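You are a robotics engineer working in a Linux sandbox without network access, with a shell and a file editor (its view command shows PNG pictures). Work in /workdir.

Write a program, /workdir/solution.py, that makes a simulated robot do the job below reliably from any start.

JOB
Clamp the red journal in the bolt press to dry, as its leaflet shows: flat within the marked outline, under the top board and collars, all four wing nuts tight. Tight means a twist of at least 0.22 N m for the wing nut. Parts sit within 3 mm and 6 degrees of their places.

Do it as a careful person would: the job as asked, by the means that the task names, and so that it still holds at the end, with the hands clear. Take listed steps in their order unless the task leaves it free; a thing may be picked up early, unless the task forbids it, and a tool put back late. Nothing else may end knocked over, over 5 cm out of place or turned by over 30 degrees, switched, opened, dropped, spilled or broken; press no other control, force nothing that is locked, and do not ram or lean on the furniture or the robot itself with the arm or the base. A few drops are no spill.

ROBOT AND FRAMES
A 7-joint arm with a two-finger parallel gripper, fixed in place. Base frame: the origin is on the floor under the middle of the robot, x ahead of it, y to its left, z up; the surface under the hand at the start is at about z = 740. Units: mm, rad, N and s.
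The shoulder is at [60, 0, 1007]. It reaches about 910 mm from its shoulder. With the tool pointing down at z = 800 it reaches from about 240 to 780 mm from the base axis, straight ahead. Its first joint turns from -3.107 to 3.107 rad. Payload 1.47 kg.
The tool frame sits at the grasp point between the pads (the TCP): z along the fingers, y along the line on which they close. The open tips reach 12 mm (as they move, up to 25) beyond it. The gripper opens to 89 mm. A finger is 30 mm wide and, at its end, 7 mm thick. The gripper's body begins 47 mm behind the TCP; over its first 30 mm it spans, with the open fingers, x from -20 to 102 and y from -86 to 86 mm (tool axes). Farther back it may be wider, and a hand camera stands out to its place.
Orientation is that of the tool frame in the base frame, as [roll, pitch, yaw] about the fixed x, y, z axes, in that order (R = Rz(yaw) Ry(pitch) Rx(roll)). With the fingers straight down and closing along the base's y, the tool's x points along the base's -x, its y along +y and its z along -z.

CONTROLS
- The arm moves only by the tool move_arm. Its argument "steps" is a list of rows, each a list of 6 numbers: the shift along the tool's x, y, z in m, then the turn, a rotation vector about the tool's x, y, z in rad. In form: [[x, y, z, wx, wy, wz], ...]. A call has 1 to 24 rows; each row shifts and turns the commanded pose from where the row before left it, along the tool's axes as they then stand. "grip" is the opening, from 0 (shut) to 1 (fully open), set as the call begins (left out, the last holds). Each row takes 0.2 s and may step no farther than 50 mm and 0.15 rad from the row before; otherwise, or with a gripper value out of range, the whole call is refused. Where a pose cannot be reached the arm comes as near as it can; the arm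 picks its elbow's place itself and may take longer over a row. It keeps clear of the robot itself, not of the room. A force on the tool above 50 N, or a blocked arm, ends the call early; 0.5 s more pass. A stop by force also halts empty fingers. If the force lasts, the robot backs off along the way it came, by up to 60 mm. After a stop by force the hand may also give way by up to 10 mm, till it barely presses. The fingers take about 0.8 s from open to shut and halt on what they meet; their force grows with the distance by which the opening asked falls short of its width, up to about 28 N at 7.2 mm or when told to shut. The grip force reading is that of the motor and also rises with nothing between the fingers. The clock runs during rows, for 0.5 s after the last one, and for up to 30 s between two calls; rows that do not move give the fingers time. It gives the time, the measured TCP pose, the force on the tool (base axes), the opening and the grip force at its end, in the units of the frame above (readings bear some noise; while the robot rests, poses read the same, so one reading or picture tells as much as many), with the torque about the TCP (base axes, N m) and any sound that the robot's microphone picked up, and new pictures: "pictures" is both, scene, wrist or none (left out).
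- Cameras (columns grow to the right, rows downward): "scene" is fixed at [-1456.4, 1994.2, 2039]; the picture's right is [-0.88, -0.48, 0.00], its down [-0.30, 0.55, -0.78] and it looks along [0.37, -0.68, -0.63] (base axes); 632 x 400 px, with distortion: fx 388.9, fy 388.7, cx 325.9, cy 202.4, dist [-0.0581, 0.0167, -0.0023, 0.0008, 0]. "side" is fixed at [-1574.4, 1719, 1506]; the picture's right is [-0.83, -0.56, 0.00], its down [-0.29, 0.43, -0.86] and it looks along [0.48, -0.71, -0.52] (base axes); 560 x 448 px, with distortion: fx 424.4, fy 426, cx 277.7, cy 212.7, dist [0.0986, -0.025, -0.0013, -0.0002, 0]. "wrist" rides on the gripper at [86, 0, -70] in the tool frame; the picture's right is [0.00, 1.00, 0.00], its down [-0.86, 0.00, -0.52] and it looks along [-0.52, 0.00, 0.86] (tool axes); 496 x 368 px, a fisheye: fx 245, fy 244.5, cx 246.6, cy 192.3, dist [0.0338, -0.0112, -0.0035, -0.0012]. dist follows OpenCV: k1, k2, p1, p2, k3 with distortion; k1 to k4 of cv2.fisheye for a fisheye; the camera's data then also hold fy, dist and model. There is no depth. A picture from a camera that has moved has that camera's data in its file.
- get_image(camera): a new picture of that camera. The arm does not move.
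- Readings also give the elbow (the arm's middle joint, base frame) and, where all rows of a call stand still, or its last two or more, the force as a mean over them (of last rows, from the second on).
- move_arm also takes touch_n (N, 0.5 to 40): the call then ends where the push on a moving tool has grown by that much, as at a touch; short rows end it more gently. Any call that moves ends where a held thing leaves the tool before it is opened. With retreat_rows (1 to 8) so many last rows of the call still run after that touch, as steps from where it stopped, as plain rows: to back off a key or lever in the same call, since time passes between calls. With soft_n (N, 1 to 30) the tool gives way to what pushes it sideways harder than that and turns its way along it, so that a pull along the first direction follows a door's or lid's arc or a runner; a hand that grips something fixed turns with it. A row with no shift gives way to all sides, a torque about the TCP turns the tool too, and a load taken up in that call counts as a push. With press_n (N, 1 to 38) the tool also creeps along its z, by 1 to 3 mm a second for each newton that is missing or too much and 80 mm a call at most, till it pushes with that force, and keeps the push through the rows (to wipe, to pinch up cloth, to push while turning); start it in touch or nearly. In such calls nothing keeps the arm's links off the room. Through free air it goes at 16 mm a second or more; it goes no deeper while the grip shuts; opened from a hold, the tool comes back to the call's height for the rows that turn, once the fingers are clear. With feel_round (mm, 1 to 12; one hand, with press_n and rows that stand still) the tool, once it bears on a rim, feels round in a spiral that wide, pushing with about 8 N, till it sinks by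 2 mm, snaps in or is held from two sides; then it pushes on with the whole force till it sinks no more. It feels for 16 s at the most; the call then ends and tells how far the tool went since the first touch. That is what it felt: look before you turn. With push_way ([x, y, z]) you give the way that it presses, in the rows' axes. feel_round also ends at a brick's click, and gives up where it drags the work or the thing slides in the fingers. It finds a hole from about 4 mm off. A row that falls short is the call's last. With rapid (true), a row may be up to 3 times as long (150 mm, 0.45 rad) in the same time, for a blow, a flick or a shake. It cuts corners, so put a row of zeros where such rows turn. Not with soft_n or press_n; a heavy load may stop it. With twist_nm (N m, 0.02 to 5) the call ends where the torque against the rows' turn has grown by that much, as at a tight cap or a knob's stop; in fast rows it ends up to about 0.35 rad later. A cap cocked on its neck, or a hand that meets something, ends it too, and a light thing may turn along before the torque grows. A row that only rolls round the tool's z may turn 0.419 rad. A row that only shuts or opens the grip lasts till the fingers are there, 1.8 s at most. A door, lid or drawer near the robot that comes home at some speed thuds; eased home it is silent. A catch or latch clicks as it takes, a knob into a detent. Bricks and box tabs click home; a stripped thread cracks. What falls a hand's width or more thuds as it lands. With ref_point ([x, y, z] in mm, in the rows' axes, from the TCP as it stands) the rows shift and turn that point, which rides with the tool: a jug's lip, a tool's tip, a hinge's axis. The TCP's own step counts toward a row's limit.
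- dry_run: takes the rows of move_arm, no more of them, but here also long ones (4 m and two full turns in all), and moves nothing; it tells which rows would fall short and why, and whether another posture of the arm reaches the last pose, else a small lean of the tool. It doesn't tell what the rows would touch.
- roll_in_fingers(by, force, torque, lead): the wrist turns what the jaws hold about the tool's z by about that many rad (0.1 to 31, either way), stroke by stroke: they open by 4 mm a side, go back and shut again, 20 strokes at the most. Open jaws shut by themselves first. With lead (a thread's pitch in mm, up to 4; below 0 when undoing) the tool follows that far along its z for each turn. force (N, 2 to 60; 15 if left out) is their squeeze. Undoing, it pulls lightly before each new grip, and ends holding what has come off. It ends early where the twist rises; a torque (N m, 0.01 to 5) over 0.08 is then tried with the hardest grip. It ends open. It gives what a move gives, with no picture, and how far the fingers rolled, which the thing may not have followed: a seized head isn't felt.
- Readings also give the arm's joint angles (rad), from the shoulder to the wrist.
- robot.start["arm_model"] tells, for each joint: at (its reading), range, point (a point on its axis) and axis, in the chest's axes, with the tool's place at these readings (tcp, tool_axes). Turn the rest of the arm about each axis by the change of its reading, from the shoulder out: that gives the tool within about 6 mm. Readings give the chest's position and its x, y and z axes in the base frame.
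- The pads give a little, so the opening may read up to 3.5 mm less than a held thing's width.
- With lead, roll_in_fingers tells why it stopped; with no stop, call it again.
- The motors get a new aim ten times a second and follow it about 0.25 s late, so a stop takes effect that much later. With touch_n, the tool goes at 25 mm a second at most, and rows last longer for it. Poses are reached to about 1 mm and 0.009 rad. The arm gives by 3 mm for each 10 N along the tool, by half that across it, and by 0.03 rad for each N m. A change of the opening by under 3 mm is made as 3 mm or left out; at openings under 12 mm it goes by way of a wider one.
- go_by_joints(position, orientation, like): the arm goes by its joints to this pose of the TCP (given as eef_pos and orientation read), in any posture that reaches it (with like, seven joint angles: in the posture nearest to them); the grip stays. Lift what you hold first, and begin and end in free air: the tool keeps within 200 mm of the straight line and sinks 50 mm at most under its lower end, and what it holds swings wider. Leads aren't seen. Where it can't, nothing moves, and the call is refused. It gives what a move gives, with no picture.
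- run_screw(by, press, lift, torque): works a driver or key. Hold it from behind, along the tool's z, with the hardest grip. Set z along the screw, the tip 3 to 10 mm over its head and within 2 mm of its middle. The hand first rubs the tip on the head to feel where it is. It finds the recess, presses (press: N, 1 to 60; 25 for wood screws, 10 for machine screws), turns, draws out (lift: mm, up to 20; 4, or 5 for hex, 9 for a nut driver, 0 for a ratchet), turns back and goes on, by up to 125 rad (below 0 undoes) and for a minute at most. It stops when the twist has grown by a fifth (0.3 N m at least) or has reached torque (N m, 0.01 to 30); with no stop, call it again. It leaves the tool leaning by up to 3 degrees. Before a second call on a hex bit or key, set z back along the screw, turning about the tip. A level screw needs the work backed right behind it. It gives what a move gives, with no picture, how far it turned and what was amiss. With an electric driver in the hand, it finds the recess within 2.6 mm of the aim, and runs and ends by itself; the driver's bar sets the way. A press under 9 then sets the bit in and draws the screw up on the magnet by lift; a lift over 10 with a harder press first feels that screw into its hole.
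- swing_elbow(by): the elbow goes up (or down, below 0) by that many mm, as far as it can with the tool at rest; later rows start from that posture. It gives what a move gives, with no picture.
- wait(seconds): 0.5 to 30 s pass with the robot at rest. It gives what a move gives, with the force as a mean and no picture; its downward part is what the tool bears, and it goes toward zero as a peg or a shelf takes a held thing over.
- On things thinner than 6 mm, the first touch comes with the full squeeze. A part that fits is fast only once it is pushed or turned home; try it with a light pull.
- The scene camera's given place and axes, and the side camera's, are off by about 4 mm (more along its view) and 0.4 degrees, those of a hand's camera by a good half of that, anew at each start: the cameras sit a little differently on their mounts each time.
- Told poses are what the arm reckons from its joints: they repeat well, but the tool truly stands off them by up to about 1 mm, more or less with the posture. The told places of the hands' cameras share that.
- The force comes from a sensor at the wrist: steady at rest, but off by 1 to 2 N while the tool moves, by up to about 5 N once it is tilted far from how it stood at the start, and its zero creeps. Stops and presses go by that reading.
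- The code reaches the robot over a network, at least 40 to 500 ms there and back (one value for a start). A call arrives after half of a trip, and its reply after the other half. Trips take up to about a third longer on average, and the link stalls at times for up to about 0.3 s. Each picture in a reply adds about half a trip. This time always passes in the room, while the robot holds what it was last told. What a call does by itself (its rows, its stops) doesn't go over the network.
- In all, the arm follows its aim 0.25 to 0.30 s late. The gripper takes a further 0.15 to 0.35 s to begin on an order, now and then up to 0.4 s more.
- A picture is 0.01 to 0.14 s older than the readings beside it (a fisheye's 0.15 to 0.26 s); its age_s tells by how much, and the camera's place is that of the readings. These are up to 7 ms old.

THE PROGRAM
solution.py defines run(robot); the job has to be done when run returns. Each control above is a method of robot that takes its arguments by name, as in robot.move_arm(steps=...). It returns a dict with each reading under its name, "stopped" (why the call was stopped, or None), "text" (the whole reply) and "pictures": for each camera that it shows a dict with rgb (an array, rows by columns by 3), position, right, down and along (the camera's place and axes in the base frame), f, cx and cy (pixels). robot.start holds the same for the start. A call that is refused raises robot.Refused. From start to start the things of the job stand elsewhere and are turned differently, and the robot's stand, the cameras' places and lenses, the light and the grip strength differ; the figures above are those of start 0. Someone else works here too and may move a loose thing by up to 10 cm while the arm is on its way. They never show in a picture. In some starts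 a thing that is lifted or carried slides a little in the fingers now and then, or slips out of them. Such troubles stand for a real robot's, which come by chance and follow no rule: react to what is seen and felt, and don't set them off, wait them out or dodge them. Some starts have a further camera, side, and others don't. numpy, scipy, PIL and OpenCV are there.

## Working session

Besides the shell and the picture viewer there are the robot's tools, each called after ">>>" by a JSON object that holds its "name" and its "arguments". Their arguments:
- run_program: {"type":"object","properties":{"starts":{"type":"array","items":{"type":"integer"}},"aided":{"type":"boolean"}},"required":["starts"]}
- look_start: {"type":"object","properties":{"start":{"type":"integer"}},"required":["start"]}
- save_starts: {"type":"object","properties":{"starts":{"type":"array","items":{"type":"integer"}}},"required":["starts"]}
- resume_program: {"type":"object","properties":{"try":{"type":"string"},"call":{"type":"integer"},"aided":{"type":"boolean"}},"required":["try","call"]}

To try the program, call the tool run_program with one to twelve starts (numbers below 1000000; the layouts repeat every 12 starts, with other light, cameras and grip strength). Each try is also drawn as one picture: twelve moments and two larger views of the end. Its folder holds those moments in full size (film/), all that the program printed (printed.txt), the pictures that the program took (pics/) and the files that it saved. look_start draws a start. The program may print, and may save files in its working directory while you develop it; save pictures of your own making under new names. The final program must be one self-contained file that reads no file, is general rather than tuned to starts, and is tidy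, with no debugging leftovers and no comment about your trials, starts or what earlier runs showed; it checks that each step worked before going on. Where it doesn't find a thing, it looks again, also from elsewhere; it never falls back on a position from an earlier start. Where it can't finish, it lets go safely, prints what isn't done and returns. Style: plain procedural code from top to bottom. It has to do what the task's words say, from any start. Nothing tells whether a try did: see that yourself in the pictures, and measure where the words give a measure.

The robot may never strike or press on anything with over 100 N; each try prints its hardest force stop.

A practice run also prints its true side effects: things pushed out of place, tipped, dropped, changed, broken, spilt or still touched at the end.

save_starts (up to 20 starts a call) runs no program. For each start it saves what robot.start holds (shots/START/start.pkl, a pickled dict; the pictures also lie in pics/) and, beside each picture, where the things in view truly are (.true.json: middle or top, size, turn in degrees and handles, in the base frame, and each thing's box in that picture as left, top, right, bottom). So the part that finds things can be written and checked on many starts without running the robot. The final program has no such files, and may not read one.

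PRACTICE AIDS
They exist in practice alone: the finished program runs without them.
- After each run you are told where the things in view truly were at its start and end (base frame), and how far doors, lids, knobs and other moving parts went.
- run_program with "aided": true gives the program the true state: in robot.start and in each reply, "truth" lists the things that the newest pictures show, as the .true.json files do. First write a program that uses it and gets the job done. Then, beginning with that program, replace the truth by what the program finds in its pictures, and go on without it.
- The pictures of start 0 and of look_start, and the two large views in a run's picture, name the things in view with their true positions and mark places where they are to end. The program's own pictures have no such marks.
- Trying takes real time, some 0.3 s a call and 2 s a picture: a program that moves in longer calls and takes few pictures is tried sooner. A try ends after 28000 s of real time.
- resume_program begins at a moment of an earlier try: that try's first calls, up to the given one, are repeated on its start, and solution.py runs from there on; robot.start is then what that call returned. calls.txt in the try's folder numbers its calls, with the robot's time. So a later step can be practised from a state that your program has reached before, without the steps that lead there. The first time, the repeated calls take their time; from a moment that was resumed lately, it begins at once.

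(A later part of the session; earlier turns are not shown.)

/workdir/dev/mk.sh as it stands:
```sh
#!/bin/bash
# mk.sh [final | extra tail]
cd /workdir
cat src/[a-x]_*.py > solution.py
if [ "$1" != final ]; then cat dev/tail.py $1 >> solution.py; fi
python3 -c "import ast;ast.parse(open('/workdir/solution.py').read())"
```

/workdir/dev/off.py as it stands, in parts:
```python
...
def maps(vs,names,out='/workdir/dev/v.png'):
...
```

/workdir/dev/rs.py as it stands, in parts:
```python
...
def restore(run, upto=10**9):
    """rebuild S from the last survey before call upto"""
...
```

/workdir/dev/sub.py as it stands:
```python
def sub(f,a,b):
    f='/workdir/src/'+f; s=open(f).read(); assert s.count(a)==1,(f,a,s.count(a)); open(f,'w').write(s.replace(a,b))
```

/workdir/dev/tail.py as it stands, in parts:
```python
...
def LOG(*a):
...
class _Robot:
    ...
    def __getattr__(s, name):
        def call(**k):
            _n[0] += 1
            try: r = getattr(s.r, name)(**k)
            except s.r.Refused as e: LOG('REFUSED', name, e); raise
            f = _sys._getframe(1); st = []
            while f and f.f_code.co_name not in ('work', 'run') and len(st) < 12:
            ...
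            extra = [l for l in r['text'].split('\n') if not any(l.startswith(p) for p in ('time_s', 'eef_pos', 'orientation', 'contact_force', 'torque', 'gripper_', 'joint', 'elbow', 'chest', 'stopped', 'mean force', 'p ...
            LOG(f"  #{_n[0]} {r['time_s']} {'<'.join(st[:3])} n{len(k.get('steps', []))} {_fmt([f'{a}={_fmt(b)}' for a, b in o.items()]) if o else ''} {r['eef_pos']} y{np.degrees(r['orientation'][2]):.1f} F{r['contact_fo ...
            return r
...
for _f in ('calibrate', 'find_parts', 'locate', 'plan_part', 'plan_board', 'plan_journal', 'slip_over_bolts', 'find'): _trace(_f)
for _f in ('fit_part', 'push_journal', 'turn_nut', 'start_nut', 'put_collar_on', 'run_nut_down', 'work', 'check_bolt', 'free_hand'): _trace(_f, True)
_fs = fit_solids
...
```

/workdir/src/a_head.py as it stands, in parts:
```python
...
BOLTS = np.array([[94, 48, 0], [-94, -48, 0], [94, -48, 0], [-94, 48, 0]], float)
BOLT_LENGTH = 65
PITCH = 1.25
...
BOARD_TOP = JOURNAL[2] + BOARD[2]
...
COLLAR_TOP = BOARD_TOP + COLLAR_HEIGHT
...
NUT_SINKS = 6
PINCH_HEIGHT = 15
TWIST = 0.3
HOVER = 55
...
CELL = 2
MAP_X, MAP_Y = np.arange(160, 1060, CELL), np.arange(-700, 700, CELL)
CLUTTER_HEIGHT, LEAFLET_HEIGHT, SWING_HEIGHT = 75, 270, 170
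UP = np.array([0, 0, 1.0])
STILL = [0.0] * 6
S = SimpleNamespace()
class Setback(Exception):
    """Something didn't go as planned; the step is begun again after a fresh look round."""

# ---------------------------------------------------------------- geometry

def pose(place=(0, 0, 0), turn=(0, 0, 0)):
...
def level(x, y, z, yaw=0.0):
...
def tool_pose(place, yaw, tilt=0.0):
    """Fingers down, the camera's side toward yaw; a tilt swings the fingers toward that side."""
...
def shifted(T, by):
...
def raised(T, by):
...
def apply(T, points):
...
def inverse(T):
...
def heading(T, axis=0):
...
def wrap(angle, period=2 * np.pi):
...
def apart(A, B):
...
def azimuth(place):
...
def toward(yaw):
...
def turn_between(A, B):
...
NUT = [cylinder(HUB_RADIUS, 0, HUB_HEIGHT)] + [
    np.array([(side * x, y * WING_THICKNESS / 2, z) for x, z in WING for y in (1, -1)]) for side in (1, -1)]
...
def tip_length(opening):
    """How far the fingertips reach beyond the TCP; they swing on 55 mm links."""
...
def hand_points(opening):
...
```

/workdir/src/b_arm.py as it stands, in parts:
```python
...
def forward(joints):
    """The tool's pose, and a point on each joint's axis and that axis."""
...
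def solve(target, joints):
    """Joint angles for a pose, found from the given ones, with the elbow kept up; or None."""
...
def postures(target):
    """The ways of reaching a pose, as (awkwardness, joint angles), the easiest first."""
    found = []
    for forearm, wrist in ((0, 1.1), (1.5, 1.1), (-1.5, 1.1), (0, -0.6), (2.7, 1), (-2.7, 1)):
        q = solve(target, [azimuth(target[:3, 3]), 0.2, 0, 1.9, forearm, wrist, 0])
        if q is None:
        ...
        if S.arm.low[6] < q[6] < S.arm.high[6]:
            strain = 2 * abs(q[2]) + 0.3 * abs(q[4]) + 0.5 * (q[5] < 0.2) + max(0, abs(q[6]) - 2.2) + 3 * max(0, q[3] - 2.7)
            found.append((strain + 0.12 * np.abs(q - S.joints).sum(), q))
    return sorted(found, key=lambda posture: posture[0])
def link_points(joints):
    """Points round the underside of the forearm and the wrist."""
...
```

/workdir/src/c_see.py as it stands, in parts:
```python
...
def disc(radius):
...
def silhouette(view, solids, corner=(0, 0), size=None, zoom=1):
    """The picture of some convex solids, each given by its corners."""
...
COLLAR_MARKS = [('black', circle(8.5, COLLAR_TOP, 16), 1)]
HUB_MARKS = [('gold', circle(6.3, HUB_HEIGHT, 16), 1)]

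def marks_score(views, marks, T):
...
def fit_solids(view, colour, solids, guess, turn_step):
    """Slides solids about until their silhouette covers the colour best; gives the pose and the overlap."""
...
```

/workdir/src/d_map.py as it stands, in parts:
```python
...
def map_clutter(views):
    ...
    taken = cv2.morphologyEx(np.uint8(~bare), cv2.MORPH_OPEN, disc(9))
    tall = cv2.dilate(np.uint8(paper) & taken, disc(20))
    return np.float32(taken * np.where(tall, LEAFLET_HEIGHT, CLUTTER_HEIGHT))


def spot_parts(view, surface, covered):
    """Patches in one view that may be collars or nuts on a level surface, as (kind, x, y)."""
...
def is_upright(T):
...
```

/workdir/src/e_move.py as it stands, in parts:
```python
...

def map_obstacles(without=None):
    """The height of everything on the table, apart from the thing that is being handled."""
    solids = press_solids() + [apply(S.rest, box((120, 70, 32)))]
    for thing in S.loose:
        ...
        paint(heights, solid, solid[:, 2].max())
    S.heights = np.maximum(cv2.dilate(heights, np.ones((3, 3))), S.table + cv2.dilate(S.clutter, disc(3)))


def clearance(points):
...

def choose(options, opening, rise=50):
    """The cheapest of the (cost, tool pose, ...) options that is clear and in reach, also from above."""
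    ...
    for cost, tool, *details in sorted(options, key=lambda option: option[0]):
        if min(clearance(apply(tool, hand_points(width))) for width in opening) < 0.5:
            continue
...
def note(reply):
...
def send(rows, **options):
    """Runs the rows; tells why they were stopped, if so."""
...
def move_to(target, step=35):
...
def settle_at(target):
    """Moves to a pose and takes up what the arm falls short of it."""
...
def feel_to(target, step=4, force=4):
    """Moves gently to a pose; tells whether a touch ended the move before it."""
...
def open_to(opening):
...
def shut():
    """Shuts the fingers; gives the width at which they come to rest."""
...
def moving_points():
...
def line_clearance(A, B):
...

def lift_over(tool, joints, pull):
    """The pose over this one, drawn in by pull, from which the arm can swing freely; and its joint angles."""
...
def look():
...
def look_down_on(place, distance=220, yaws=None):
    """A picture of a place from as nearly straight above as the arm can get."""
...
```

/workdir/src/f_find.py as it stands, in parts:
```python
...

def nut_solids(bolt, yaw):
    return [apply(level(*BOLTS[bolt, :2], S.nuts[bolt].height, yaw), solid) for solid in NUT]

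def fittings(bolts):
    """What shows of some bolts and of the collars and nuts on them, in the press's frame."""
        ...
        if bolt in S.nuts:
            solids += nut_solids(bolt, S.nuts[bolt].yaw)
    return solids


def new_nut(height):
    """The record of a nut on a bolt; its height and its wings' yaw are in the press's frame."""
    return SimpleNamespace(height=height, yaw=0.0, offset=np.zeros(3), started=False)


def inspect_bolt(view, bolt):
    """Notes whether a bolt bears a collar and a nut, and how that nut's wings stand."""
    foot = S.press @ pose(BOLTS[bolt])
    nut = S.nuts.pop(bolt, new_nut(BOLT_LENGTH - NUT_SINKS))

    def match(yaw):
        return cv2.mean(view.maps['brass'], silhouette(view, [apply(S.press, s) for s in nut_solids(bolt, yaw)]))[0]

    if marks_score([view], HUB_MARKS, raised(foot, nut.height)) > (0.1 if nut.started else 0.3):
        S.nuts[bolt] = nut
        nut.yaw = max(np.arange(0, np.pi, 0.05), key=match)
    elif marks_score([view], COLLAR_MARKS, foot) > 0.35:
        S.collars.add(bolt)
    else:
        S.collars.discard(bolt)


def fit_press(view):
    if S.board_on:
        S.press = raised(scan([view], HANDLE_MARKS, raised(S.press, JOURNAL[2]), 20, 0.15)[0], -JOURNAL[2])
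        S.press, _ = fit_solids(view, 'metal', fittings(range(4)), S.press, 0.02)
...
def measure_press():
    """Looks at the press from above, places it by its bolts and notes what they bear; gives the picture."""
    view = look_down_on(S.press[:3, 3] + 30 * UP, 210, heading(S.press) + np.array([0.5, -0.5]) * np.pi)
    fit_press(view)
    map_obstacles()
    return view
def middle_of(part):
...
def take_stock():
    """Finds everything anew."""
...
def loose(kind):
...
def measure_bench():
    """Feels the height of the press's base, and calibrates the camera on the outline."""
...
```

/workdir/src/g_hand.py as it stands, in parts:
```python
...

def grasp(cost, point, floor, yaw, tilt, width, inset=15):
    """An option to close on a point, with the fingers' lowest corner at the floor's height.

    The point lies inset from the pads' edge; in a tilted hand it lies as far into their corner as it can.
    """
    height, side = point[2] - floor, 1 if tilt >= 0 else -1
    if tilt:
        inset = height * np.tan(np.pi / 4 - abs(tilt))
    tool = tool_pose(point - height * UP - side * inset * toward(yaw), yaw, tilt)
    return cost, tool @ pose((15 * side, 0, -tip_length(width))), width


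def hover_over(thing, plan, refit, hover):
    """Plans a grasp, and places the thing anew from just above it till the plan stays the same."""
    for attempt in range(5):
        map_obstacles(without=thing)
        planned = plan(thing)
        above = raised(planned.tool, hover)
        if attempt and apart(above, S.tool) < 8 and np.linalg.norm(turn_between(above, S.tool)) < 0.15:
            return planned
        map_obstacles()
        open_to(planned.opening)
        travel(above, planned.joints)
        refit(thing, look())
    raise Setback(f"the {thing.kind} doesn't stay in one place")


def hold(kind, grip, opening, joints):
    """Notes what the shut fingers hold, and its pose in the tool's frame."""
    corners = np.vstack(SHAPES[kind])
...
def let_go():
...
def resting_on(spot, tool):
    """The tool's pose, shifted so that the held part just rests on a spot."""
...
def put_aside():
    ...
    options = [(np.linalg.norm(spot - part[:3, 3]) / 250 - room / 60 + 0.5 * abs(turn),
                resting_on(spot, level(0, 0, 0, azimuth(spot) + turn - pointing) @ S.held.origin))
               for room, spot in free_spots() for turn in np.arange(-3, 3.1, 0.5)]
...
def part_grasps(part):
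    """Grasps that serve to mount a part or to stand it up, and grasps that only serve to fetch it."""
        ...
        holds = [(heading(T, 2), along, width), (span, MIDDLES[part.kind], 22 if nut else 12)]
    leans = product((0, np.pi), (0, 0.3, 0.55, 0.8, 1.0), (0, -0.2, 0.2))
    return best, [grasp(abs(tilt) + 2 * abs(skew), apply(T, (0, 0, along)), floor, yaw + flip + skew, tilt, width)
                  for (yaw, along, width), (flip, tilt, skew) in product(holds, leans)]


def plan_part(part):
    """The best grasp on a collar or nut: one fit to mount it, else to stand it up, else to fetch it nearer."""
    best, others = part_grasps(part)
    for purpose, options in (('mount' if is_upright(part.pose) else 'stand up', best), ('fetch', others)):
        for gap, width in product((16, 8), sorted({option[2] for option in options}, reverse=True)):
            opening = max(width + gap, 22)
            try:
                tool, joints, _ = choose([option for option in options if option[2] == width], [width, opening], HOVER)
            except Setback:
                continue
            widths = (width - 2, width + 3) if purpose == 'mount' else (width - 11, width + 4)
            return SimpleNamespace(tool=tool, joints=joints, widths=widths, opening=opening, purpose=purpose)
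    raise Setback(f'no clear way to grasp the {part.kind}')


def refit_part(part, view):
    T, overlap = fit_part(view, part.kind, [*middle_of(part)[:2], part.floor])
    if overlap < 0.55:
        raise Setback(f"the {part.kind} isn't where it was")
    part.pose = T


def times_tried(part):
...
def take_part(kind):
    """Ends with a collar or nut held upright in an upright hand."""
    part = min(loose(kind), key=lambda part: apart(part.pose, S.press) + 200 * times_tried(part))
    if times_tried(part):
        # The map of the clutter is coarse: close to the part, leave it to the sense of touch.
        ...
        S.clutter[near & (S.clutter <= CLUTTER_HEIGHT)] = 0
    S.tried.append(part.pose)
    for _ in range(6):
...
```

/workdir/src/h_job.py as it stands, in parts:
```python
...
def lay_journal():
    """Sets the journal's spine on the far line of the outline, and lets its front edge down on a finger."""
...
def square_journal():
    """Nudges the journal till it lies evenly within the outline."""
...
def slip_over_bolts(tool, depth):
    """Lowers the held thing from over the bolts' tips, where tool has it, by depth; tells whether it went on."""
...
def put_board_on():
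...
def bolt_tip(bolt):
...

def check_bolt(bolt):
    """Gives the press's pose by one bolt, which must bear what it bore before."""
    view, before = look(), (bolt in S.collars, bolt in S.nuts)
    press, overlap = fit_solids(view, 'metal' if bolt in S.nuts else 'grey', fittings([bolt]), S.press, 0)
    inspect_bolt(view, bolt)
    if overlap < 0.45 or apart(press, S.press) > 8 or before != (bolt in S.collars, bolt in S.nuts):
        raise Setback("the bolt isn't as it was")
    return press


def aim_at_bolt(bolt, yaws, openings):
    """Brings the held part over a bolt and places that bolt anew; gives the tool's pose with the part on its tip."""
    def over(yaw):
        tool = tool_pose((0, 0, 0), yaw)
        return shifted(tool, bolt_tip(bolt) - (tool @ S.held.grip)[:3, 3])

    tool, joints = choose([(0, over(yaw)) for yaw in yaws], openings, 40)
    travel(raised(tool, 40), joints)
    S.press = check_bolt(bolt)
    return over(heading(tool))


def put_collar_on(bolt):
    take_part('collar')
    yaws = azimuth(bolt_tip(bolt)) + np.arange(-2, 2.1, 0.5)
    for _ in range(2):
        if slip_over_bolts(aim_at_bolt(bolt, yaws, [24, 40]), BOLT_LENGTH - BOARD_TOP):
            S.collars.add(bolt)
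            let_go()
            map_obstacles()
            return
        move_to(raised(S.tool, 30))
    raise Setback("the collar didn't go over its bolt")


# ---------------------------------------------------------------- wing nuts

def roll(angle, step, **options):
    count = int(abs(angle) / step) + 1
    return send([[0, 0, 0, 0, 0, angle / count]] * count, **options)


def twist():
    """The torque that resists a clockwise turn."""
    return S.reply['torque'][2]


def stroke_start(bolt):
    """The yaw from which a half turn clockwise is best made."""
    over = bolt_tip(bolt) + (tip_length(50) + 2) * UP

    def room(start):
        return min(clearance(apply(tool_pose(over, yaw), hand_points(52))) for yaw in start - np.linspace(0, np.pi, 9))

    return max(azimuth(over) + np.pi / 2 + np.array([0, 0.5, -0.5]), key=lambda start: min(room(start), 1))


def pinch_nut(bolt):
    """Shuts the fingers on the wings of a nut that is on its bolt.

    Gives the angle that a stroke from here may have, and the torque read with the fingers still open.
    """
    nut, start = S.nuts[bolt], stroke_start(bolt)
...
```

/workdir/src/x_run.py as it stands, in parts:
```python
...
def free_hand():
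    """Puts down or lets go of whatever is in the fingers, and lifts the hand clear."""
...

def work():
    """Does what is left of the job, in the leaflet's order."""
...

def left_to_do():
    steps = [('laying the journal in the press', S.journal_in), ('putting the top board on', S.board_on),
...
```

```bash
cd /workdir && python3 - <<'EOF'
exec(open('/workdir/dev/sub.py').read())
import re
def between(f,a,b,new):
    f='/workdir/src/'+f; s=open(f).read(); i=s.index(a); j=s.index(b,i) if b else len(s); open(f,'w').write(s[:i]+new+s[j:])
open('/workdir/dev/sub.py','a').write('''
def between(f,a,b,new):
    f='/workdir/src/'+f; s=open(f).read(); i=s.index(a); j=s.index(b,i) if b else len(s); open(f,'w').write(s[:i]+new+s[j:])
''')
sub('d_map.py', """    tall = cv2.dilate(np.uint8(paper) & taken, disc(20))
    return np.float32(taken * np.where(tall, LEAFLET_HEIGHT, CLUTTER_HEIGHT))
""", """    # Leaflets lean back from their front edges.
    leaflets = cv2.dilate(np.uint8(paper) & taken, disc(20)) & taken
    depth = cv2.dilate(np.float32(np.cumsum(leaflets, 0) * CELL), np.ones((1, 41)))
    return np.float32(taken * np.clip(15 + LEAFLET_SLOPE * depth, CLUTTER_HEIGHT, LEAFLET_HEIGHT))
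""")
sub('a_head.py', "CLUTTER_HEIGHT, LEAFLET_HEIGHT, SWING_HEIGHT = 75, 270, 170\n", "CLUTTER_HEIGHT, SWING_HEIGHT = 75, 170\nLEAFLET_HEIGHT, LEAFLET_SLOPE = 270, 1.5\n")
sub('b_arm.py', """            strain = 2 * abs(q[2]) + 0.3 * abs(q[4]) + 0.5 * (q[5] < 0.2) + max(0, abs(q[6]) - 2.2) + 3 * max(0, q[3] - 2.7)
""", """            strain = (2 * abs(q[2]) + 3 * max(0, q[3] - 2.7, 1.0 - q[3]) + 0.3 * abs(q[4]) + 0.5 * (q[5] < 0.2)
                      + max(0, abs(q[6]) - 2.2))
""")
between('e_move.py', 'def lift_over(', '# ------------------------------------', '''def swing_clearance(first, last):
    return min(min(clearance(apply(forward(q)[0], moving_points())) - 15, clearance(link_points(q)) + 5)
               for q in np.linspace(first, last, 16))


def lifts(tool, joints):
    """Poses over this one from which the arm can swing, the best first; as (pose, joint angles, room on the way)."""
    rise = max(0, S.table + SWING_HEIGHT - apply(tool, moving_points())[:, 2].min())
    found = []
    for share, pull in ((1, 0), (1, 50), (1, 100), (1, 170), (0.6, 100), (0.3, 50), (0, 0)):
        over = shifted(tool, share * rise * UP - pull * toward(azimuth(tool[:3, 3])))
        q = solve(over, joints) if share else joints
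        if q is not None and (np.hypot(*over[:2, 3]) > 350 or not pull):
            found.append((over, q, line_clearance(tool, over)))
    return found


def plan_route(target, joints):
    """Where to lift to, the postures to swing through, and where to come down from."""
    home = solve(tool_pose((450, 0, S.table + 330), 0), [0, -0.3, 0, 2.1, 0, 1.3, 0])
    routes = []
    for via, (start, first, up), (end, last, down) in product(([], [home]), lifts(S.tool, S.joints), lifts(target, joints)):
        stops = [first, *via, last]
        routes.append((min(up, down, *map(swing_clearance, stops, stops[1:])), start, stops[1:], end))
        if routes[-1][0] > 3:
            break
    return max(routes, key=lambda route: route[0])[1:]


def go_by_joints(target, **posture):
    orientation = Rotation.from_matrix(target[:3, :3]).as_euler('xyz').tolist()
    try:
        reply = S.robot.go_by_joints(position=target[:3, 3].tolist(), orientation=orientation, **posture)
    except S.robot.Refused:
        return False
    if note(reply):
        raise Setback('the arm met something')
    return True


def swing_to(joints, splits=3):
    """Goes to a posture, in shorter stages if need be; tells whether there was a way."""
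    if go_by_joints(forward(joints)[0], like=joints.tolist()):
        return True
    return splits > 0 and swing_to((S.joints + joints) / 2, splits - 1) and swing_to(joints, splits - 1)


def travel(target, joints):
    """Goes to a pose in free air: straight if it is close by, else up, over by the joints, and down."""
    if np.abs(joints - S.joints).max() < 0.45 and line_clearance(S.tool, target) > 15:
        return move_to(target)
    start, stops, end = plan_route(target, joints)
    if np.abs(start - S.tool).max() > 3:
        move_to(start)
    if not (all(swing_to(stop) for stop in stops) or go_by_joints(end)):
        raise Setback('no way there')
    if np.abs(target - S.tool).max() > 1:
        move_to(target)


''')
# nut presence
between('f_find.py', 'def new_nut(', 'def fit_press(', '''def new_nut(height):
    """The record of a nut on a bolt: its height, its wings' yaw and its felt offset, in the press's frame."""
    return SimpleNamespace(height=height, yaw=0.0, offset=np.zeros(3), started=False, tight=False)


def inspect_bolt(view, bolt):
    """Notes whether a bolt bears a collar and a nut, and how that nut's wings stand."""
    foot = S.press @ pose(BOLTS[bolt])
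    nut = S.nuts.pop(bolt, new_nut(BOLT_LENGTH - NUT_SINKS))

    def match(yaw, colour='brass'):
        solids = [apply(foot @ level(0, 0, nut.height, yaw), solid) for solid in NUT]
        return cv2.mean(view.maps[colour], silhouette(view, solids))[0]

    nut.yaw = max(np.arange(0, np.pi, 0.05), key=match)
    hub = marks_score([view], HUB_MARKS, raised(foot, nut.height))
    if match(nut.yaw, 'gold') > (0.08 if nut.started else 0.2) and (nut.started or hub > 0.45):
        S.nuts[bolt] = nut
    elif marks_score([view], COLLAR_MARKS, foot) > 0.35:
        S.collars.add(bolt)
    else:
        S.collars.discard(bolt)


''')
between('f_find.py', 'def nut_solids(', 'def fittings(', '')
sub('f_find.py', "            solids += nut_solids(bolt, S.nuts[bolt].yaw)\n", "            solids += [apply(level(x, y, S.nuts[bolt].height, S.nuts[bolt].yaw), solid) for solid in NUT]\n")
sub('c_see.py', "HUB_MARKS = [('gold',", "HUB_MARKS = [('brass',")
sub('f_find.py', """    view = look_down_on(S.press[:3, 3] + 30 * UP, 210, heading(S.press) + np.array([0.5, -0.5]) * np.pi)
    fit_press(view)
""", """    yaws = heading(S.press) + np.array([0.5, -0.5]) * np.pi + (0, 0.3, -0.3)[S.surveys % 3]
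    view = look_down_on(S.press[:3, 3] + 30 * UP, 210, yaws)
    fit_press(view)
    for nut in S.nuts.values():
        nut.offset = np.zeros(3)
""")
# grasps
between('g_hand.py', 'def grasp(', 'def hold(', '''def grasp(cost, point, floor, yaw, tilt, width, inset=15):
    """An option to close on a point, with the fingers' lowest corner at the floor's height.

    The point lies inset from that corner; in a steeply tilted hand it lies as far into the corner as it can.
    """
    height, side = point[2] - floor, 1 if tilt >= 0 else -1
    if abs(tilt) > 0.15:
        inset = height * np.tan(np.pi / 4 - abs(tilt))
    tool = tool_pose(point - height * UP - side * inset * toward(yaw), yaw, tilt)
    return cost, tool @ pose((15 * side, 0, -tip_length(width))), width


def hover_over(thing, plan, refit, hover):
    """Plans a grasp, and places the thing anew from just above it till the plan stays the same."""
    for attempt in range(4):
        map_obstacles(without=thing)
        planned = plan(thing)
        above = raised(planned.tool, hover)
        if attempt and apart(above, S.tool) < 8 and np.linalg.norm(turn_between(above, S.tool)) < 0.15:
            break
        map_obstacles()
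        open_to(planned.opening)
        travel(above, planned.joints)
        if attempt < 3:
            refit(thing, look())
    return planned


''')
sub('g_hand.py', """    leans = product((0, np.pi), (0, 0.3, 0.55, 0.8, 1.0), (0, -0.2, 0.2))
    return best, [grasp(abs(tilt) + 2 * abs(skew), apply(T, (0, 0, along)), floor, yaw + flip + skew, tilt, width)
                  for (yaw, along, width), (flip, tilt, skew) in product(holds, leans)]
""", """    leans = [(0, 15), (0, 5), (0, 25), (0.13, 23), (-0.13, 23), (-0.3, 0), (0.3, 0), (0.55, 0), (0.8, 0), (1.0, 0)]
    return best, [grasp(abs(tilt) + 2 * abs(skew) + 0.2 * (inset != 15), apply(T, (0, 0, along)), floor,
                        yaw + flip + skew, tilt, width, inset)
                  for (yaw, along, width), (tilt, inset), flip, skew in product(holds, leans, (0, np.pi), (0, -0.2, 0.2))]
""")
sub('g_hand.py', "widths = (width - 2, width + 3) if purpose == 'mount' else (width - 11, width + 4)", "widths = (max(width - (4 if purpose == 'mount' else 11), 2), width + 4)")
sub('g_hand.py', "resting_on(spot, level(0, 0, 0, azimuth(spot) + turn - pointing) @ S.held.origin))", "resting_on(spot + 3 * UP, level(0, 0, 0, azimuth(spot) + turn - pointing) @ S.held.origin))")
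between('h_job.py', 'def check_bolt(', 'def put_collar_on(', '''def check_bolt(bolt):
    """Makes sure that a bolt stands where it stood and bears what it bore; gives how far off it looks."""
    view, before = look(), (bolt in S.collars, bolt in S.nuts)
    press, overlap = fit_solids(view, 'metal' if bolt in S.nuts else 'grey', fittings([bolt]), S.press, 0)
    inspect_bolt(view, bolt)
    if overlap < 0.45 or apart(press, S.press) > 7 or before != (bolt in S.collars, bolt in S.nuts):
        raise Setback("the bolt isn't as it was")
    return (press - S.press)[:3, 3]


def mount(bolt, yaws, openings, depth):
    """Lowers the held part over a bolt by depth; gives the point on the bolt's axis that it was aimed at."""
    def over(place, yaw):
        tool = tool_pose((0, 0, 0), yaw)
        return shifted(tool, place - (tool @ S.held.grip)[:3, 3])

    tool, joints = choose([(0, over(bolt_tip(bolt), yaw)) for yaw in yaws], openings, 40)
    for trust in (0.5, 1, 0):
        travel(raised(tool, 40), joints)
        aim = bolt_tip(bolt) + trust * check_bolt(bolt)
        if slip_over_bolts(over(aim, heading(tool)), depth):
            return aim
        move_to(raised(S.tool, 30))
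    raise Setback(f"the {S.held.kind} didn't go over its bolt")


''')
between('h_job.py', 'def put_collar_on(', None, '''def put_collar_on(bolt):
    take_part('collar')
    mount(bolt, azimuth(bolt_tip(bolt)) + np.arange(-2, 2.1, 0.5), [24, 40], BOLT_LENGTH - BOARD_TOP)
    S.collars.add(bolt)
    let_go()
    map_obstacles()


# ---------------------------------------------------------------- wing nuts

def roll(angle, step, **options):
    count = int(abs(angle) / step) + 1
    return send([[0, 0, 0, 0, 0, angle / count]] * count, **options)


def twist():
    """The torque that resists a clockwise turn."""
    return S.reply['torque'][2]


def stroke_start(bolt):
    """The yaw from which the wrist makes half a turn clockwise most easily."""
    return azimuth(bolt_tip(bolt)) + np.pi / 2


def pinch_nut(bolt):
    """Shuts the fingers on the wings of a nut that is on its bolt.

    Gives the angle that a stroke from here may have, and the torque read with the fingers still open.
    """
    nut, start = S.nuts[bolt], stroke_start(bolt)
    angle = 0.6 + (heading(S.press) + nut.yaw - start - 0.6) % np.pi
    place = apply(S.press, BOLTS[bolt] + nut.offset + (nut.height + PINCH_HEIGHT + tip_length(4)) * UP)
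    tool = tool_pose(place, start - np.pi + angle)
    open_to(52)
    if apart(tool, S.tool) > 5 or S.tool[2, 3] > tool[2, 3] + 5:
        if S.tool[2, 3] < tool[2, 3] + 30:
            move_to(raised(S.tool, 45))
        travel(raised(tool, 45), choose([(0, tool)], [], 45)[1])
        felt = nut.yaw
        check_bolt(bolt)
        if abs(wrap(nut.yaw - felt, np.pi)) > 0.4:
            raise Setback("the nut's wings don't stand as they stood")
        nut.yaw = felt
        if feel_to(tool, step=5) and S.tool[2, 3] > tool[2, 3] + 3:
            raise Setback('the fingers met something on their way down to the nut')
    else:
        roll(wrap(heading(S.tool) - start + np.pi / 2) + np.pi / 2 - angle, 0.41)
    settle_at(tool)
    zero = twist()
    if not 2 < shut() < 8:
        raise Setback("the fingers didn't close on the nut's wings")
    return angle, zero


def start_nut(bolt):
    """Sets a nut on its bolt, unless one sits there, and turns it till the thread holds it against a pull."""
    if bolt in S.nuts:
        angle, axis = pinch_nut(bolt)[0], S.tool[:3, 3]
        del S.nuts[bolt]
        hold('nut', pose((0, 0, PINCH_HEIGHT + tip_length(4)), (np.pi, 0, 0)), 22, S.joints)
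    else:
        take_part('nut')
        angle, axis = np.pi, mount(bolt, [stroke_start(bolt)], [4], NUT_SINKS)
    roll(angle, 0.145, press_n=5, ref_point=[*apply(inverse(S.tool), axis)[:2], 0])
    seated = S.tool
    if not feel_to(raised(seated, 5), step=1):
        raise Setback("the nut didn't take the thread")
    move_to(seated)
    nut = S.nuts[bolt] = new_nut((seated @ S.held.grip)[2, 3] - S.press[2, 3])
    nut.yaw, nut.started = heading(seated) - heading(S.press), True
    nut.offset = (apply(inverse(S.press), axis) - BOLTS[bolt]) * (1, 1, 0)
    open_to(52)
    map_obstacles()


def turn_nut(bolt, step):
    """One stroke of about half a turn, or till the nut is tight; gives the angle that it turned."""
    angle, zero = pinch_nut(bolt)
    nut, before = S.nuts[bolt], S.tool
    if nut.tight or roll(angle, step, twist_nm=0.2):
        for _ in range(10):
            if twist() - zero > TWIST:
                break
            send([[0, 0, 0, 0, 0, 0.022], STILL])
    turned = (heading(before) - heading(S.tool) + 1) % (2 * np.pi) - 1
    nut.yaw, nut.height = heading(S.tool) - heading(S.press), nut.height - PITCH * turned / (2 * np.pi)
    nut.tight = twist() - zero > TWIST
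    if turned > 2.5:
        axis = apply(inverse(S.press), (before + S.tool)[:3, 3] / 2) - BOLTS[bolt]
        nut.offset += 0.7 * (axis - nut.offset) * (1, 1, 0)
    return turned


def run_nut_down(bolt):
    """Turns a nut down till it is just clear of its collar, so that it can't tilt the board."""
    nut = S.nuts[bolt]
    for _ in range(20):
        if nut.height < COLLAR_TOP + 2 or nut.tight:
            break
        turn_nut(bolt, 0.2)
    if nut.height > COLLAR_TOP + 3:
        raise Setback("the nut doesn't run down its bolt")


def tighten_nuts():
    """Goes round the nuts crosswise, a stroke for each, till none of them gives any more."""
    firm = 0
    for stroke in range(80):
        turned, nut = turn_nut(stroke % 4, 0.04), S.nuts[stroke % 4]
        firm = firm + 1 if nut.tight and turned < 0.1 else 0
        if firm == 4:
            return
        if nut.height < COLLAR_TOP - 4:
            break
    raise Setback("a nut doesn't come tight")


''')
sub('e_move.py', "        if min(clearance(apply(tool, hand_points(width))) for width in opening) < 0.5:", "        if any(clearance(apply(tool, hand_points(width))) < 0.5 for width in openings):")
sub('e_move.py', "def choose(options, opening, rise=50):", "def choose(options, openings, rise=50):")
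between('x_run.py', 'def work(', 'def left_to_do(', '''def next_bolt():
    """The bolt to be served next, and the step that it needs; None when all nuts are down."""
    for bolt in range(4):
        if bolt not in S.collars:
            return put_collar_on, bolt
    for bolt in range(4):
        if bolt not in S.nuts or not S.nuts[bolt].started:
            return start_nut, bolt
        if S.nuts[bolt].height >= COLLAR_TOP + 2 and not S.nuts[bolt].tight:
            return run_nut_down, bolt
    return None


def work():
    """Does what is left of the job, in the leaflet's order."""
    take_stock()
    if not S.calibrated:
        measure_bench()
    if not S.journal_in:
        lay_journal()
    if not S.board_on:
        square_journal()
        put_board_on()
        take_stock()
    for bolt in range(4):
        if bolt not in S.collars:
            put_collar_on(bolt)
    for bolt in range(4):
        if bolt not in S.nuts or not S.nuts[bolt].started:
            check_press()
            start_nut(bolt)
        run_nut_down(bolt)
    tighten_nuts()
    check_press()
    if len(S.nuts) < 4:
        raise Setback('a nut is missing')


''')
between('x_run.py', 'def next_bolt(', 'def work(', '''def check_press():
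    """Measures the press anew, and makes sure that it still bears all its collars."""
    free_hand()
    open_to(0)
    measure_press()
    if len(S.collars) < 4:
        raise Setback('a collar is missing')


''')
t=open('/workdir/dev/tail.py').read()
t=t.replace("(r['stopped'] or '')[:75]","(r['stopped'] or '')[:(260 if 'twist_nm' in k else 75)]")
t=t.replace("'run_nut_down', 'work',","'run_nut_down', 'mount', 'work',")
t=t.replace("LOG('REFUSED', name, e)","LOG('REFUSED', name, e, np.array(k.get('like', [])), S.joints)")
open('/workdir/dev/tail.py','w').write(t)
EOF
dev/mk.sh && cat > dev/t24.py <<'EOF'
exec(open('/workdir/dev/rs.py').read())
for run in ('016_start6','016_start9','016_start11','016_start7','016_start1','016_start10'):
    restore(run)
    for p in list(S.loose):
        map_obstacles(without=p); t=time.time()
        try: g=plan_part(p); r=(g.purpose,round(g.tool[2,2],2),g.opening)
        except Setback as e: r=e
        print(run[4:],p.kind,middle_of(p).round(),round(p.pose[2,2],1),r,round(time.time()-t,1))
EOF
python3 dev/t24.py
```

```text
start6 nut [732.  95. 748.] 0.0 ('fetch', np.float64(-0.99), 57) 0.1
start9 nut [804. 132. 747.] 0.0 no clear way to grasp the nut 2.2
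start11 nut [724. -18. 748.] 0.0 ('stand up', np.float64(-1.0), 57) 0.1
start11 collar [452. -64. 745.] 1.0 ('fetch', np.float64(-0.99), 40) 1.5
start11 nut [636.  86. 748.] 0.0 ('stand up', np.float64(-1.0), 57) 0.0
start11 nut [701.  86. 748.] 0.0 ('fetch', np.float64(-1.0), 57) 0.8
start11 nut [731. 166. 748.] 0.0 ('stand up', np.float64(-1.0), 57) 0.1
start7 collar [480. 300. 745.] 1.0 ('mount', np.float64(-1.0), 40) 0.8
start7 collar [362. 221. 745.] 1.0 ('mount', np.float64(-1.0), 40) 0.6
start7 nut [308.  73. 748.] 0.0 ('stand up', np.float64(-1.0), 57) 0.0
start7 nut [551.  95. 748.] -0.5 ('stand up', np.float64(-1.0), 57) 0.0
start7 nut [652. 129. 748.] -0.5 ('stand up', np.float64(-1.0), 57) 0.1
start7 nut [833.  91. 748.] 0.0 ('fetch', np.float64(-0.7), 38) 0.4
start1 collar [711.  87. 745.] 1.0 ('mount', np.float64(-1.0), 40) 0.2
start1 nut [494.  79. 747.] 0.0 ('fetch', np.float64(-1.0), 57) 0.8
start1 nut [404. 155. 747.] 0.0 ('stand up', np.float64(-1.0), 57) 0.0
start1 nut [383.  70. 747.] 0.0 ('stand up', np.float64(-1.0), 57) 0.1
start1 collar [484. -93. 745.] 1.0 ('mount', np.float64(-1.0), 40) 0.1
start1 nut [791. 110. 747.] 0.0 ('fetch', np.float64(-0.96), 38) 1.0
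start1 collar [731. -58. 745.] 1.0 ('mount', np.float64(-1.0), 40) 0.2
start1 collar [782. 237. 745.] 1.0 ('fetch', np.float64(-0.96), 40) 12.4
start1 collar [ 534. -653.  745.] 1.0 no clear way to grasp the collar 0.1
start10 nut [461. 178. 748.] 0.0 ('stand up', np.float64(-1.0), 57) 0.1
start10 nut [668. 115. 748.] 0.0 ('fetch', np.float64(-1.0), 57) 1.1
start10 collar [407. -49. 746.] 1.0 ('mount', np.float64(-1.0), 40) 0.6
start10 collar [508. 235. 746.] 1.0 ('mount', np.float64(-1.0), 40) 0.6
start10 nut [706.  -7. 748.] 0.0 ('stand up', np.float64(-1.0), 57) 0.1
start10 nut [754.  71. 748.] 0.0 ('stand up', np.float64(-1.0), 57) 0.0
start10 collar [535.  96. 746.] 1.0 ('mount', np.float64(-1.0), 40) 0.6
start10 collar [598. 120. 746.] 1.0 ('mount', np.float64(-1.0), 40) 0.7
```

```bash
cd /workdir && python3 - <<'EOF'
exec(open('/workdir/dev/sub.py').read())
between('d_map.py','    # Leaflets lean back','def spot_parts','''    # Leaflets lean back from their front edges.
    leaflets = cv2.dilate(cv2.morphologyEx(np.uint8(paper), cv2.MORPH_CLOSE, disc(30)), disc(5)) & taken
    depth = cv2.dilate(np.float32(np.cumsum(leaflets, 0) * CELL), np.ones((1, 41)))
    slope = np.minimum(8 + LEAFLET_SLOPE * depth, LEAFLET_HEIGHT)
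    return np.float32(taken * np.maximum(slope, CLUTTER_HEIGHT * (1 - leaflets)))


''')
sub('b_arm.py', '''    found = []
    for forearm, wrist in''', '''    shoulder, elbow, wrist = S.arm.points[1::2]
    stretch = np.linalg.norm(apply(target @ inverse(S.arm.tool), wrist) - shoulder)
    if stretch > np.linalg.norm(elbow - shoulder) + np.linalg.norm(wrist - elbow):
        return []
    found = []
    for forearm, bend in''')
sub('b_arm.py', "1.9, forearm, wrist, 0])", "1.9, forearm, bend, 0])")
EOF
cat >> dev/t24.py <<'EOF'
print(S.arm.points, forward(np.zeros(7))[1])
ims=[]
for run in ('016_start6','016_start9','016_start5','016_start1'):
    restore(run); ims.append(cv2.applyColorMap(np.uint8(np.clip((S.heights-S.table),0,255)),cv2.COLORMAP_JET)[::-1,::-1])
cv2.imwrite('/tmp/a.png',np.vstack([np.hstack(ims[:2]),np.hstack(ims[2:])]))
EOF
python3 dev/t24.py | grep -v -E 'mount|stand up'
```

```text
start9 nut [804. 132. 747.] 0.0 no clear way to grasp the nut 0.0
start11 collar [452. -64. 745.] 1.0 ('fetch', np.float64(-0.99), 40) 1.2
start11 nut [636.  86. 748.] 0.0 ('fetch', np.float64(-1.0), 57) 0.9
start11 nut [701.  86. 748.] 0.0 ('fetch', np.float64(-1.0), 57) 0.5
start11 nut [731. 166. 748.] 0.0 ('fetch', np.float64(-0.96), 57) 0.7
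start7 nut [833.  91. 748.] 0.0 ('fetch', np.float64(-0.54), 38) 0.1
start1 collar [711.  87. 745.] 1.0 ('fetch', np.float64(-0.99), 40) 0.7
start1 nut [494.  79. 747.] 0.0 ('fetch', np.float64(-1.0), 57) 0.9
start1 nut [791. 110. 747.] 0.0 ('fetch', np.float64(-0.99), 57) 0.1
start1 collar [782. 237. 745.] 1.0 ('fetch', np.float64(-0.96), 40) 0.9
start1 collar [ 534. -653.  745.] 1.0 no clear way to grasp the collar 0.1
start10 nut [668. 115. 748.] 0.0 ('fetch', np.float64(-0.99), 57) 1.3
start10 nut [754.  71. 748.] 0.0 ('fetch', np.float64(-0.99), 57) 1.1
[[  60.      0.02 1007.1 ]
 [  60.      0.02 1007.1 ]
 [  28.63  -77.99 1287.8 ]
 [  71.12  -49.87 1300.4 ]
 [ 356.84  153.84 1313.8 ]
 [ 356.84  153.84 1313.8 ]
 [ 417.12  200.17 1216.8 ]] [[  60.      0.02 1007.1 ]
 [  60.      0.02 1007.1 ]
 [  60.02    0.04 1300.12]
 [ 112.51   -0.02 1300.16]
 [  35.08   -0.04 1642.68]
 [  35.08   -0.04 1642.68]
 [ -40.92   -0.03 1739.69]]
```

View /tmp/a.png

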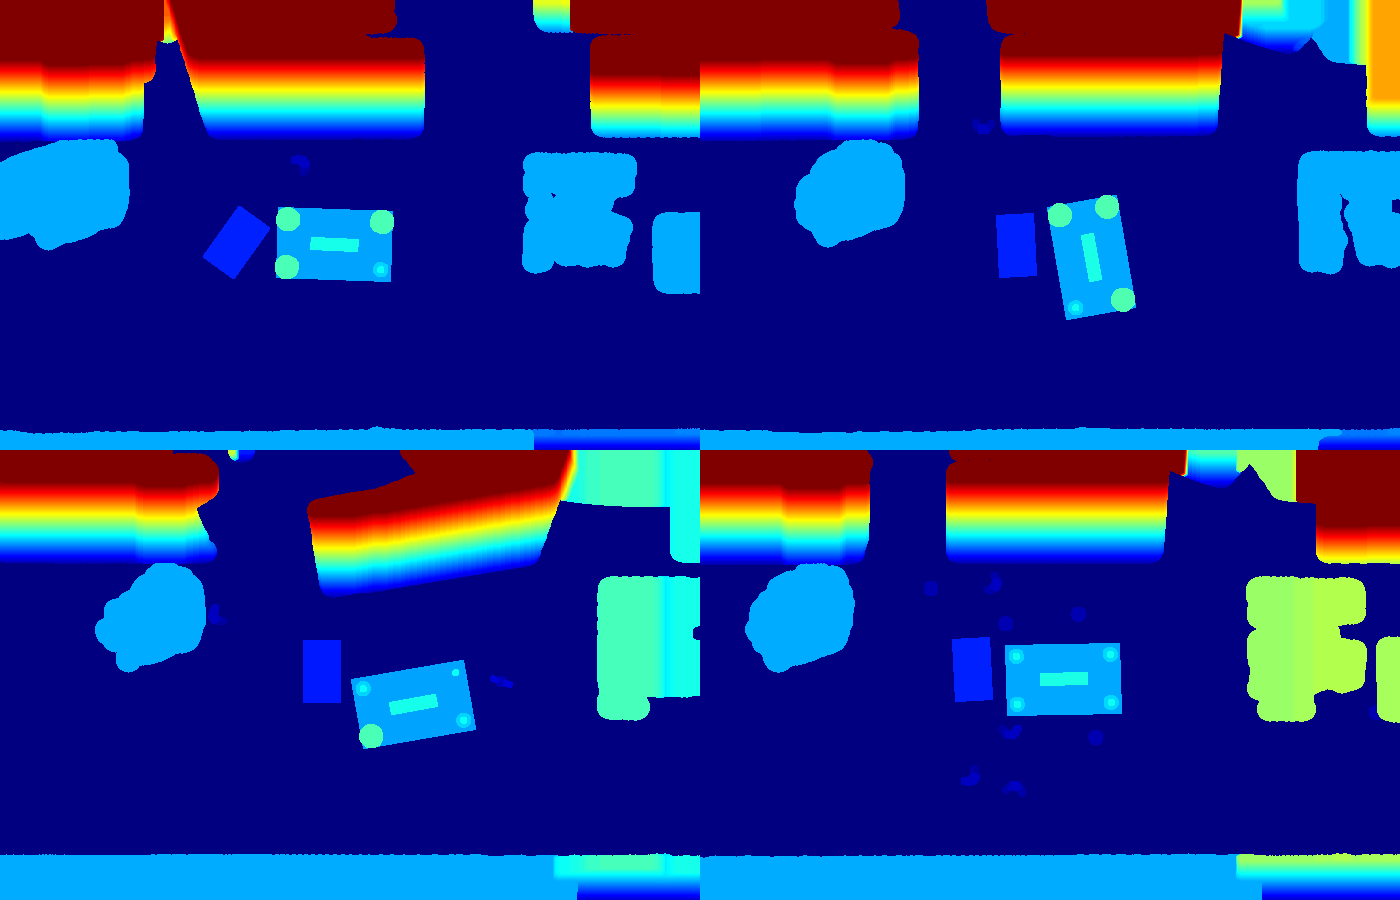

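```bash
cd /workdir && python3 - <<'EOF'
exec(open('/workdir/dev/sub.py').read())
sub('b_arm.py', '''    stretch = np.linalg.norm(apply(target @ inverse(S.arm.tool), wrist) - shoulder)
''', '''    near, far = apply(inverse(S.arm.tool), wrist), apply(inverse(target), shoulder)
    stretch = np.hypot(far[2] - near[2], np.hypot(*far[:2]) - np.hypot(*near[:2]))
''')
sub('d_map.py', "    # Leaflets lean back from their front edges.\n", "    # Leaflets stand at the back of the table, and lean back from their front edges.\n    paper &= MAP_X[:, None] > 600\n")
EOF
python3 dev/t24.py | grep -v -E 'mount|stand up' | head -12
cat > dev/t25.py <<'EOF'
exec(open('/workdir/dev/rs.py').read())
restore('016_start9'); p=S.loose[0]; map_obstacles(without=p)
best,others=part_grasps(p)
out=[]
for c,tool,w in others:
    ps=postures(tool)
    if not ps: continue
    pts=[apply(tool,hand_points(x)) for x in (w,w+8)]; pts=np.vstack(pts)
    i=np.int32((pts[:,0]-MAP_X[0])/CELL+.5);j=np.int32((pts[:,1]-MAP_Y[0])/CELL+.5); cl=pts[:,2]-S.heights[i,j]
    out.append((round(cl.min(),1),w,round(np.degrees(heading(tool))),round(tool[2,2],2),pts[cl.argmin()].round(),solve(raised(tool,55),ps[0][1]) is not None))
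for o in sorted(out,key=lambda o:-o[0])[:8]: print(o)
print(MAP_Y[np.flatnonzero(S.heights[int((804-160)/2)]>S.table+1)][[0,-1]], [ (y,S.heights[322,(y+700)//2]-S.table) for y in range(84,110,4)])
EOF
python3 dev/t25.py
```

```text
start9 nut [804. 132. 747.] 0.0 no clear way to grasp the nut 0.0
start11 collar [452. -64. 745.] 1.0 ('fetch', np.float64(-0.99), 40) 1.0
start11 nut [701.  86. 748.] 0.0 ('fetch', np.float64(-1.0), 57) 0.8
start7 nut [833.  91. 748.] 0.0 ('fetch', np.float64(-0.85), 38) 0.3
start1 nut [494.  79. 747.] 0.0 ('fetch', np.float64(-1.0), 57) 0.8
start1 nut [791. 110. 747.] 0.0 ('fetch', np.float64(-0.85), 57) 0.4
start1 collar [782. 237. 745.] 1.0 ('fetch', np.float64(-0.96), 40) 0.9
start1 collar [ 534. -653.  745.] 1.0 no clear way to grasp the collar 0.1
start10 nut [668. 115. 748.] 0.0 ('fetch', np.float64(-1.0), 57) 1.1
[[  60.      0.02 1007.1 ]
 [  60.      0.02 1007.1 ]
 [  28.63  -77.99 1287.8 ]
(np.float64(-27.1), 41, 165, np.float64(-0.99), array([808.,  96., 750.]), True)
(np.float64(-31.2), 41, -15, np.float64(-0.54), array([819.,  96., 767.]), True)
(np.float64(-38.3), 41, -3, np.float64(-0.54), array([820.,  99., 757.]), True)
(np.float64(-38.5), 41, -15, np.float64(-0.7), array([824.,  99., 763.]), True)
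(np.float64(-43.1), 41, 177, np.float64(-0.99), array([816.,  99., 746.]), True)
(np.float64(-45.3), 41, 8, np.float64(-0.54), array([814.,  96., 744.]), True)
(np.float64(-46.8), 41, -3, np.float64(-0.7), array([830.,  98., 763.]), True)
(np.float64(-48.1), 41, 8, np.float64(-0.99), array([822.,  97., 750.]), True)
[-700  698] [(84, np.float64(38.0)), (88, np.float64(38.0)), (92, np.float64(35.0)), (96, np.float64(32.0)), (100, np.float64(2.170093966924469e-05)), (104, np.float64(2.170093966924469e-05)), (108, np.float64(2.170093966924469e-05))]
```

```bash
cd /workdir && python3 - <<'EOF'
exec(open('/workdir/dev/sub.py').read())
sub('e_move.py', '''def map_obstacles(without=None):
    """The height of everything on the table, apart from the thing that is being handled."""
''', '''def map_obstacles(without=None, margin=6):
    """The height of everything on the table but the thing that is being handled, with a margin round the clutter."""
''')
sub('e_move.py', '''    S.heights = np.maximum(cv2.dilate(heights, np.ones((3, 3))), S.table + cv2.dilate(S.clutter, disc(3)))
''', '''    clutter = (cv2.dilate if margin > 0 else cv2.erode)(S.clutter, disc(abs(margin) // CELL))
    S.heights = np.maximum(cv2.dilate(heights, np.ones((3, 3))), S.table + clutter)
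''')
between('g_hand.py', 'def plan_part(', 'def refit_part(', '''def plan_part(part):
    """The best grasp on a collar or nut: one fit to mount it, else to stand it up, else to fetch it nearer.

    Where there is no room, the coarse map of the clutter is shrunk, and the rest is left to the sense of touch.
    """
    best, others = part_grasps(part)
    tries = [('mount' if is_upright(part.pose) else 'stand up', best, 6)]
    for purpose, options, margin in tries + [('fetch', others, margin) for margin in (6, 0, -8, -20)]:
        map_obstacles(part, margin)
        for gap, width in product((16, 8), sorted({option[2] for option in options}, reverse=True)):
            opening = max(width + gap, 22)
            try:
                tool, joints, _ = choose([option for option in options if option[2] == width], [width, opening], HOVER)
            except Setback:
                continue
            widths = (max(width - (4 if purpose == 'mount' else 11), 2), width + 4)
            return SimpleNamespace(tool=tool, joints=joints, widths=widths, opening=opening, purpose=purpose)
    raise Setback(f'no clear way to grasp the {part.kind}')


''')
between('g_hand.py', '    if times_tried(part):', '    S.tried.append', '')
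EOF
python3 dev/t24.py | grep -v -E 'mount|stand up' | head -3; dev/mk.sh
cat > dev/sum.py <<'EOF'
import sys,glob,re
for d in sorted(glob.glob(f'/workdir/runs/{sys.argv[1]}_start*'),key=lambda d:int(d.split('start')[1])):
    L=open(d+'/log.txt').read().split('\n'); n=0; out=[]
    for l in L:
        m=re.match(r'  #(\d+)',l)
        if m: n=int(m[1]); 
        if m and 'heard' in l: out.append(f'{n}:[{l.split("heard")[1][:30].strip()}]')
        if l.startswith('work SETBACK'): out.append(f'{n}:{l[13:]}')
        if 'Traceback' in l: out.append('CRASH')
    print(d.split('/')[-1],n,L[-2],'| refused',sum(l.startswith('REFUSED') for l in L),'|','; '.join(out)[:600])
EOF
```

```text
start9 nut [804. 132. 747.] 0.0 ('fetch', np.float64(-0.99), 49) 0.3
start11 collar [452. -64. 745.] 1.0 ('fetch', np.float64(-0.99), 40) 1.0
start11 nut [701.  86. 748.] 0.0 ('fetch', np.float64(-1.0), 57) 0.7
```

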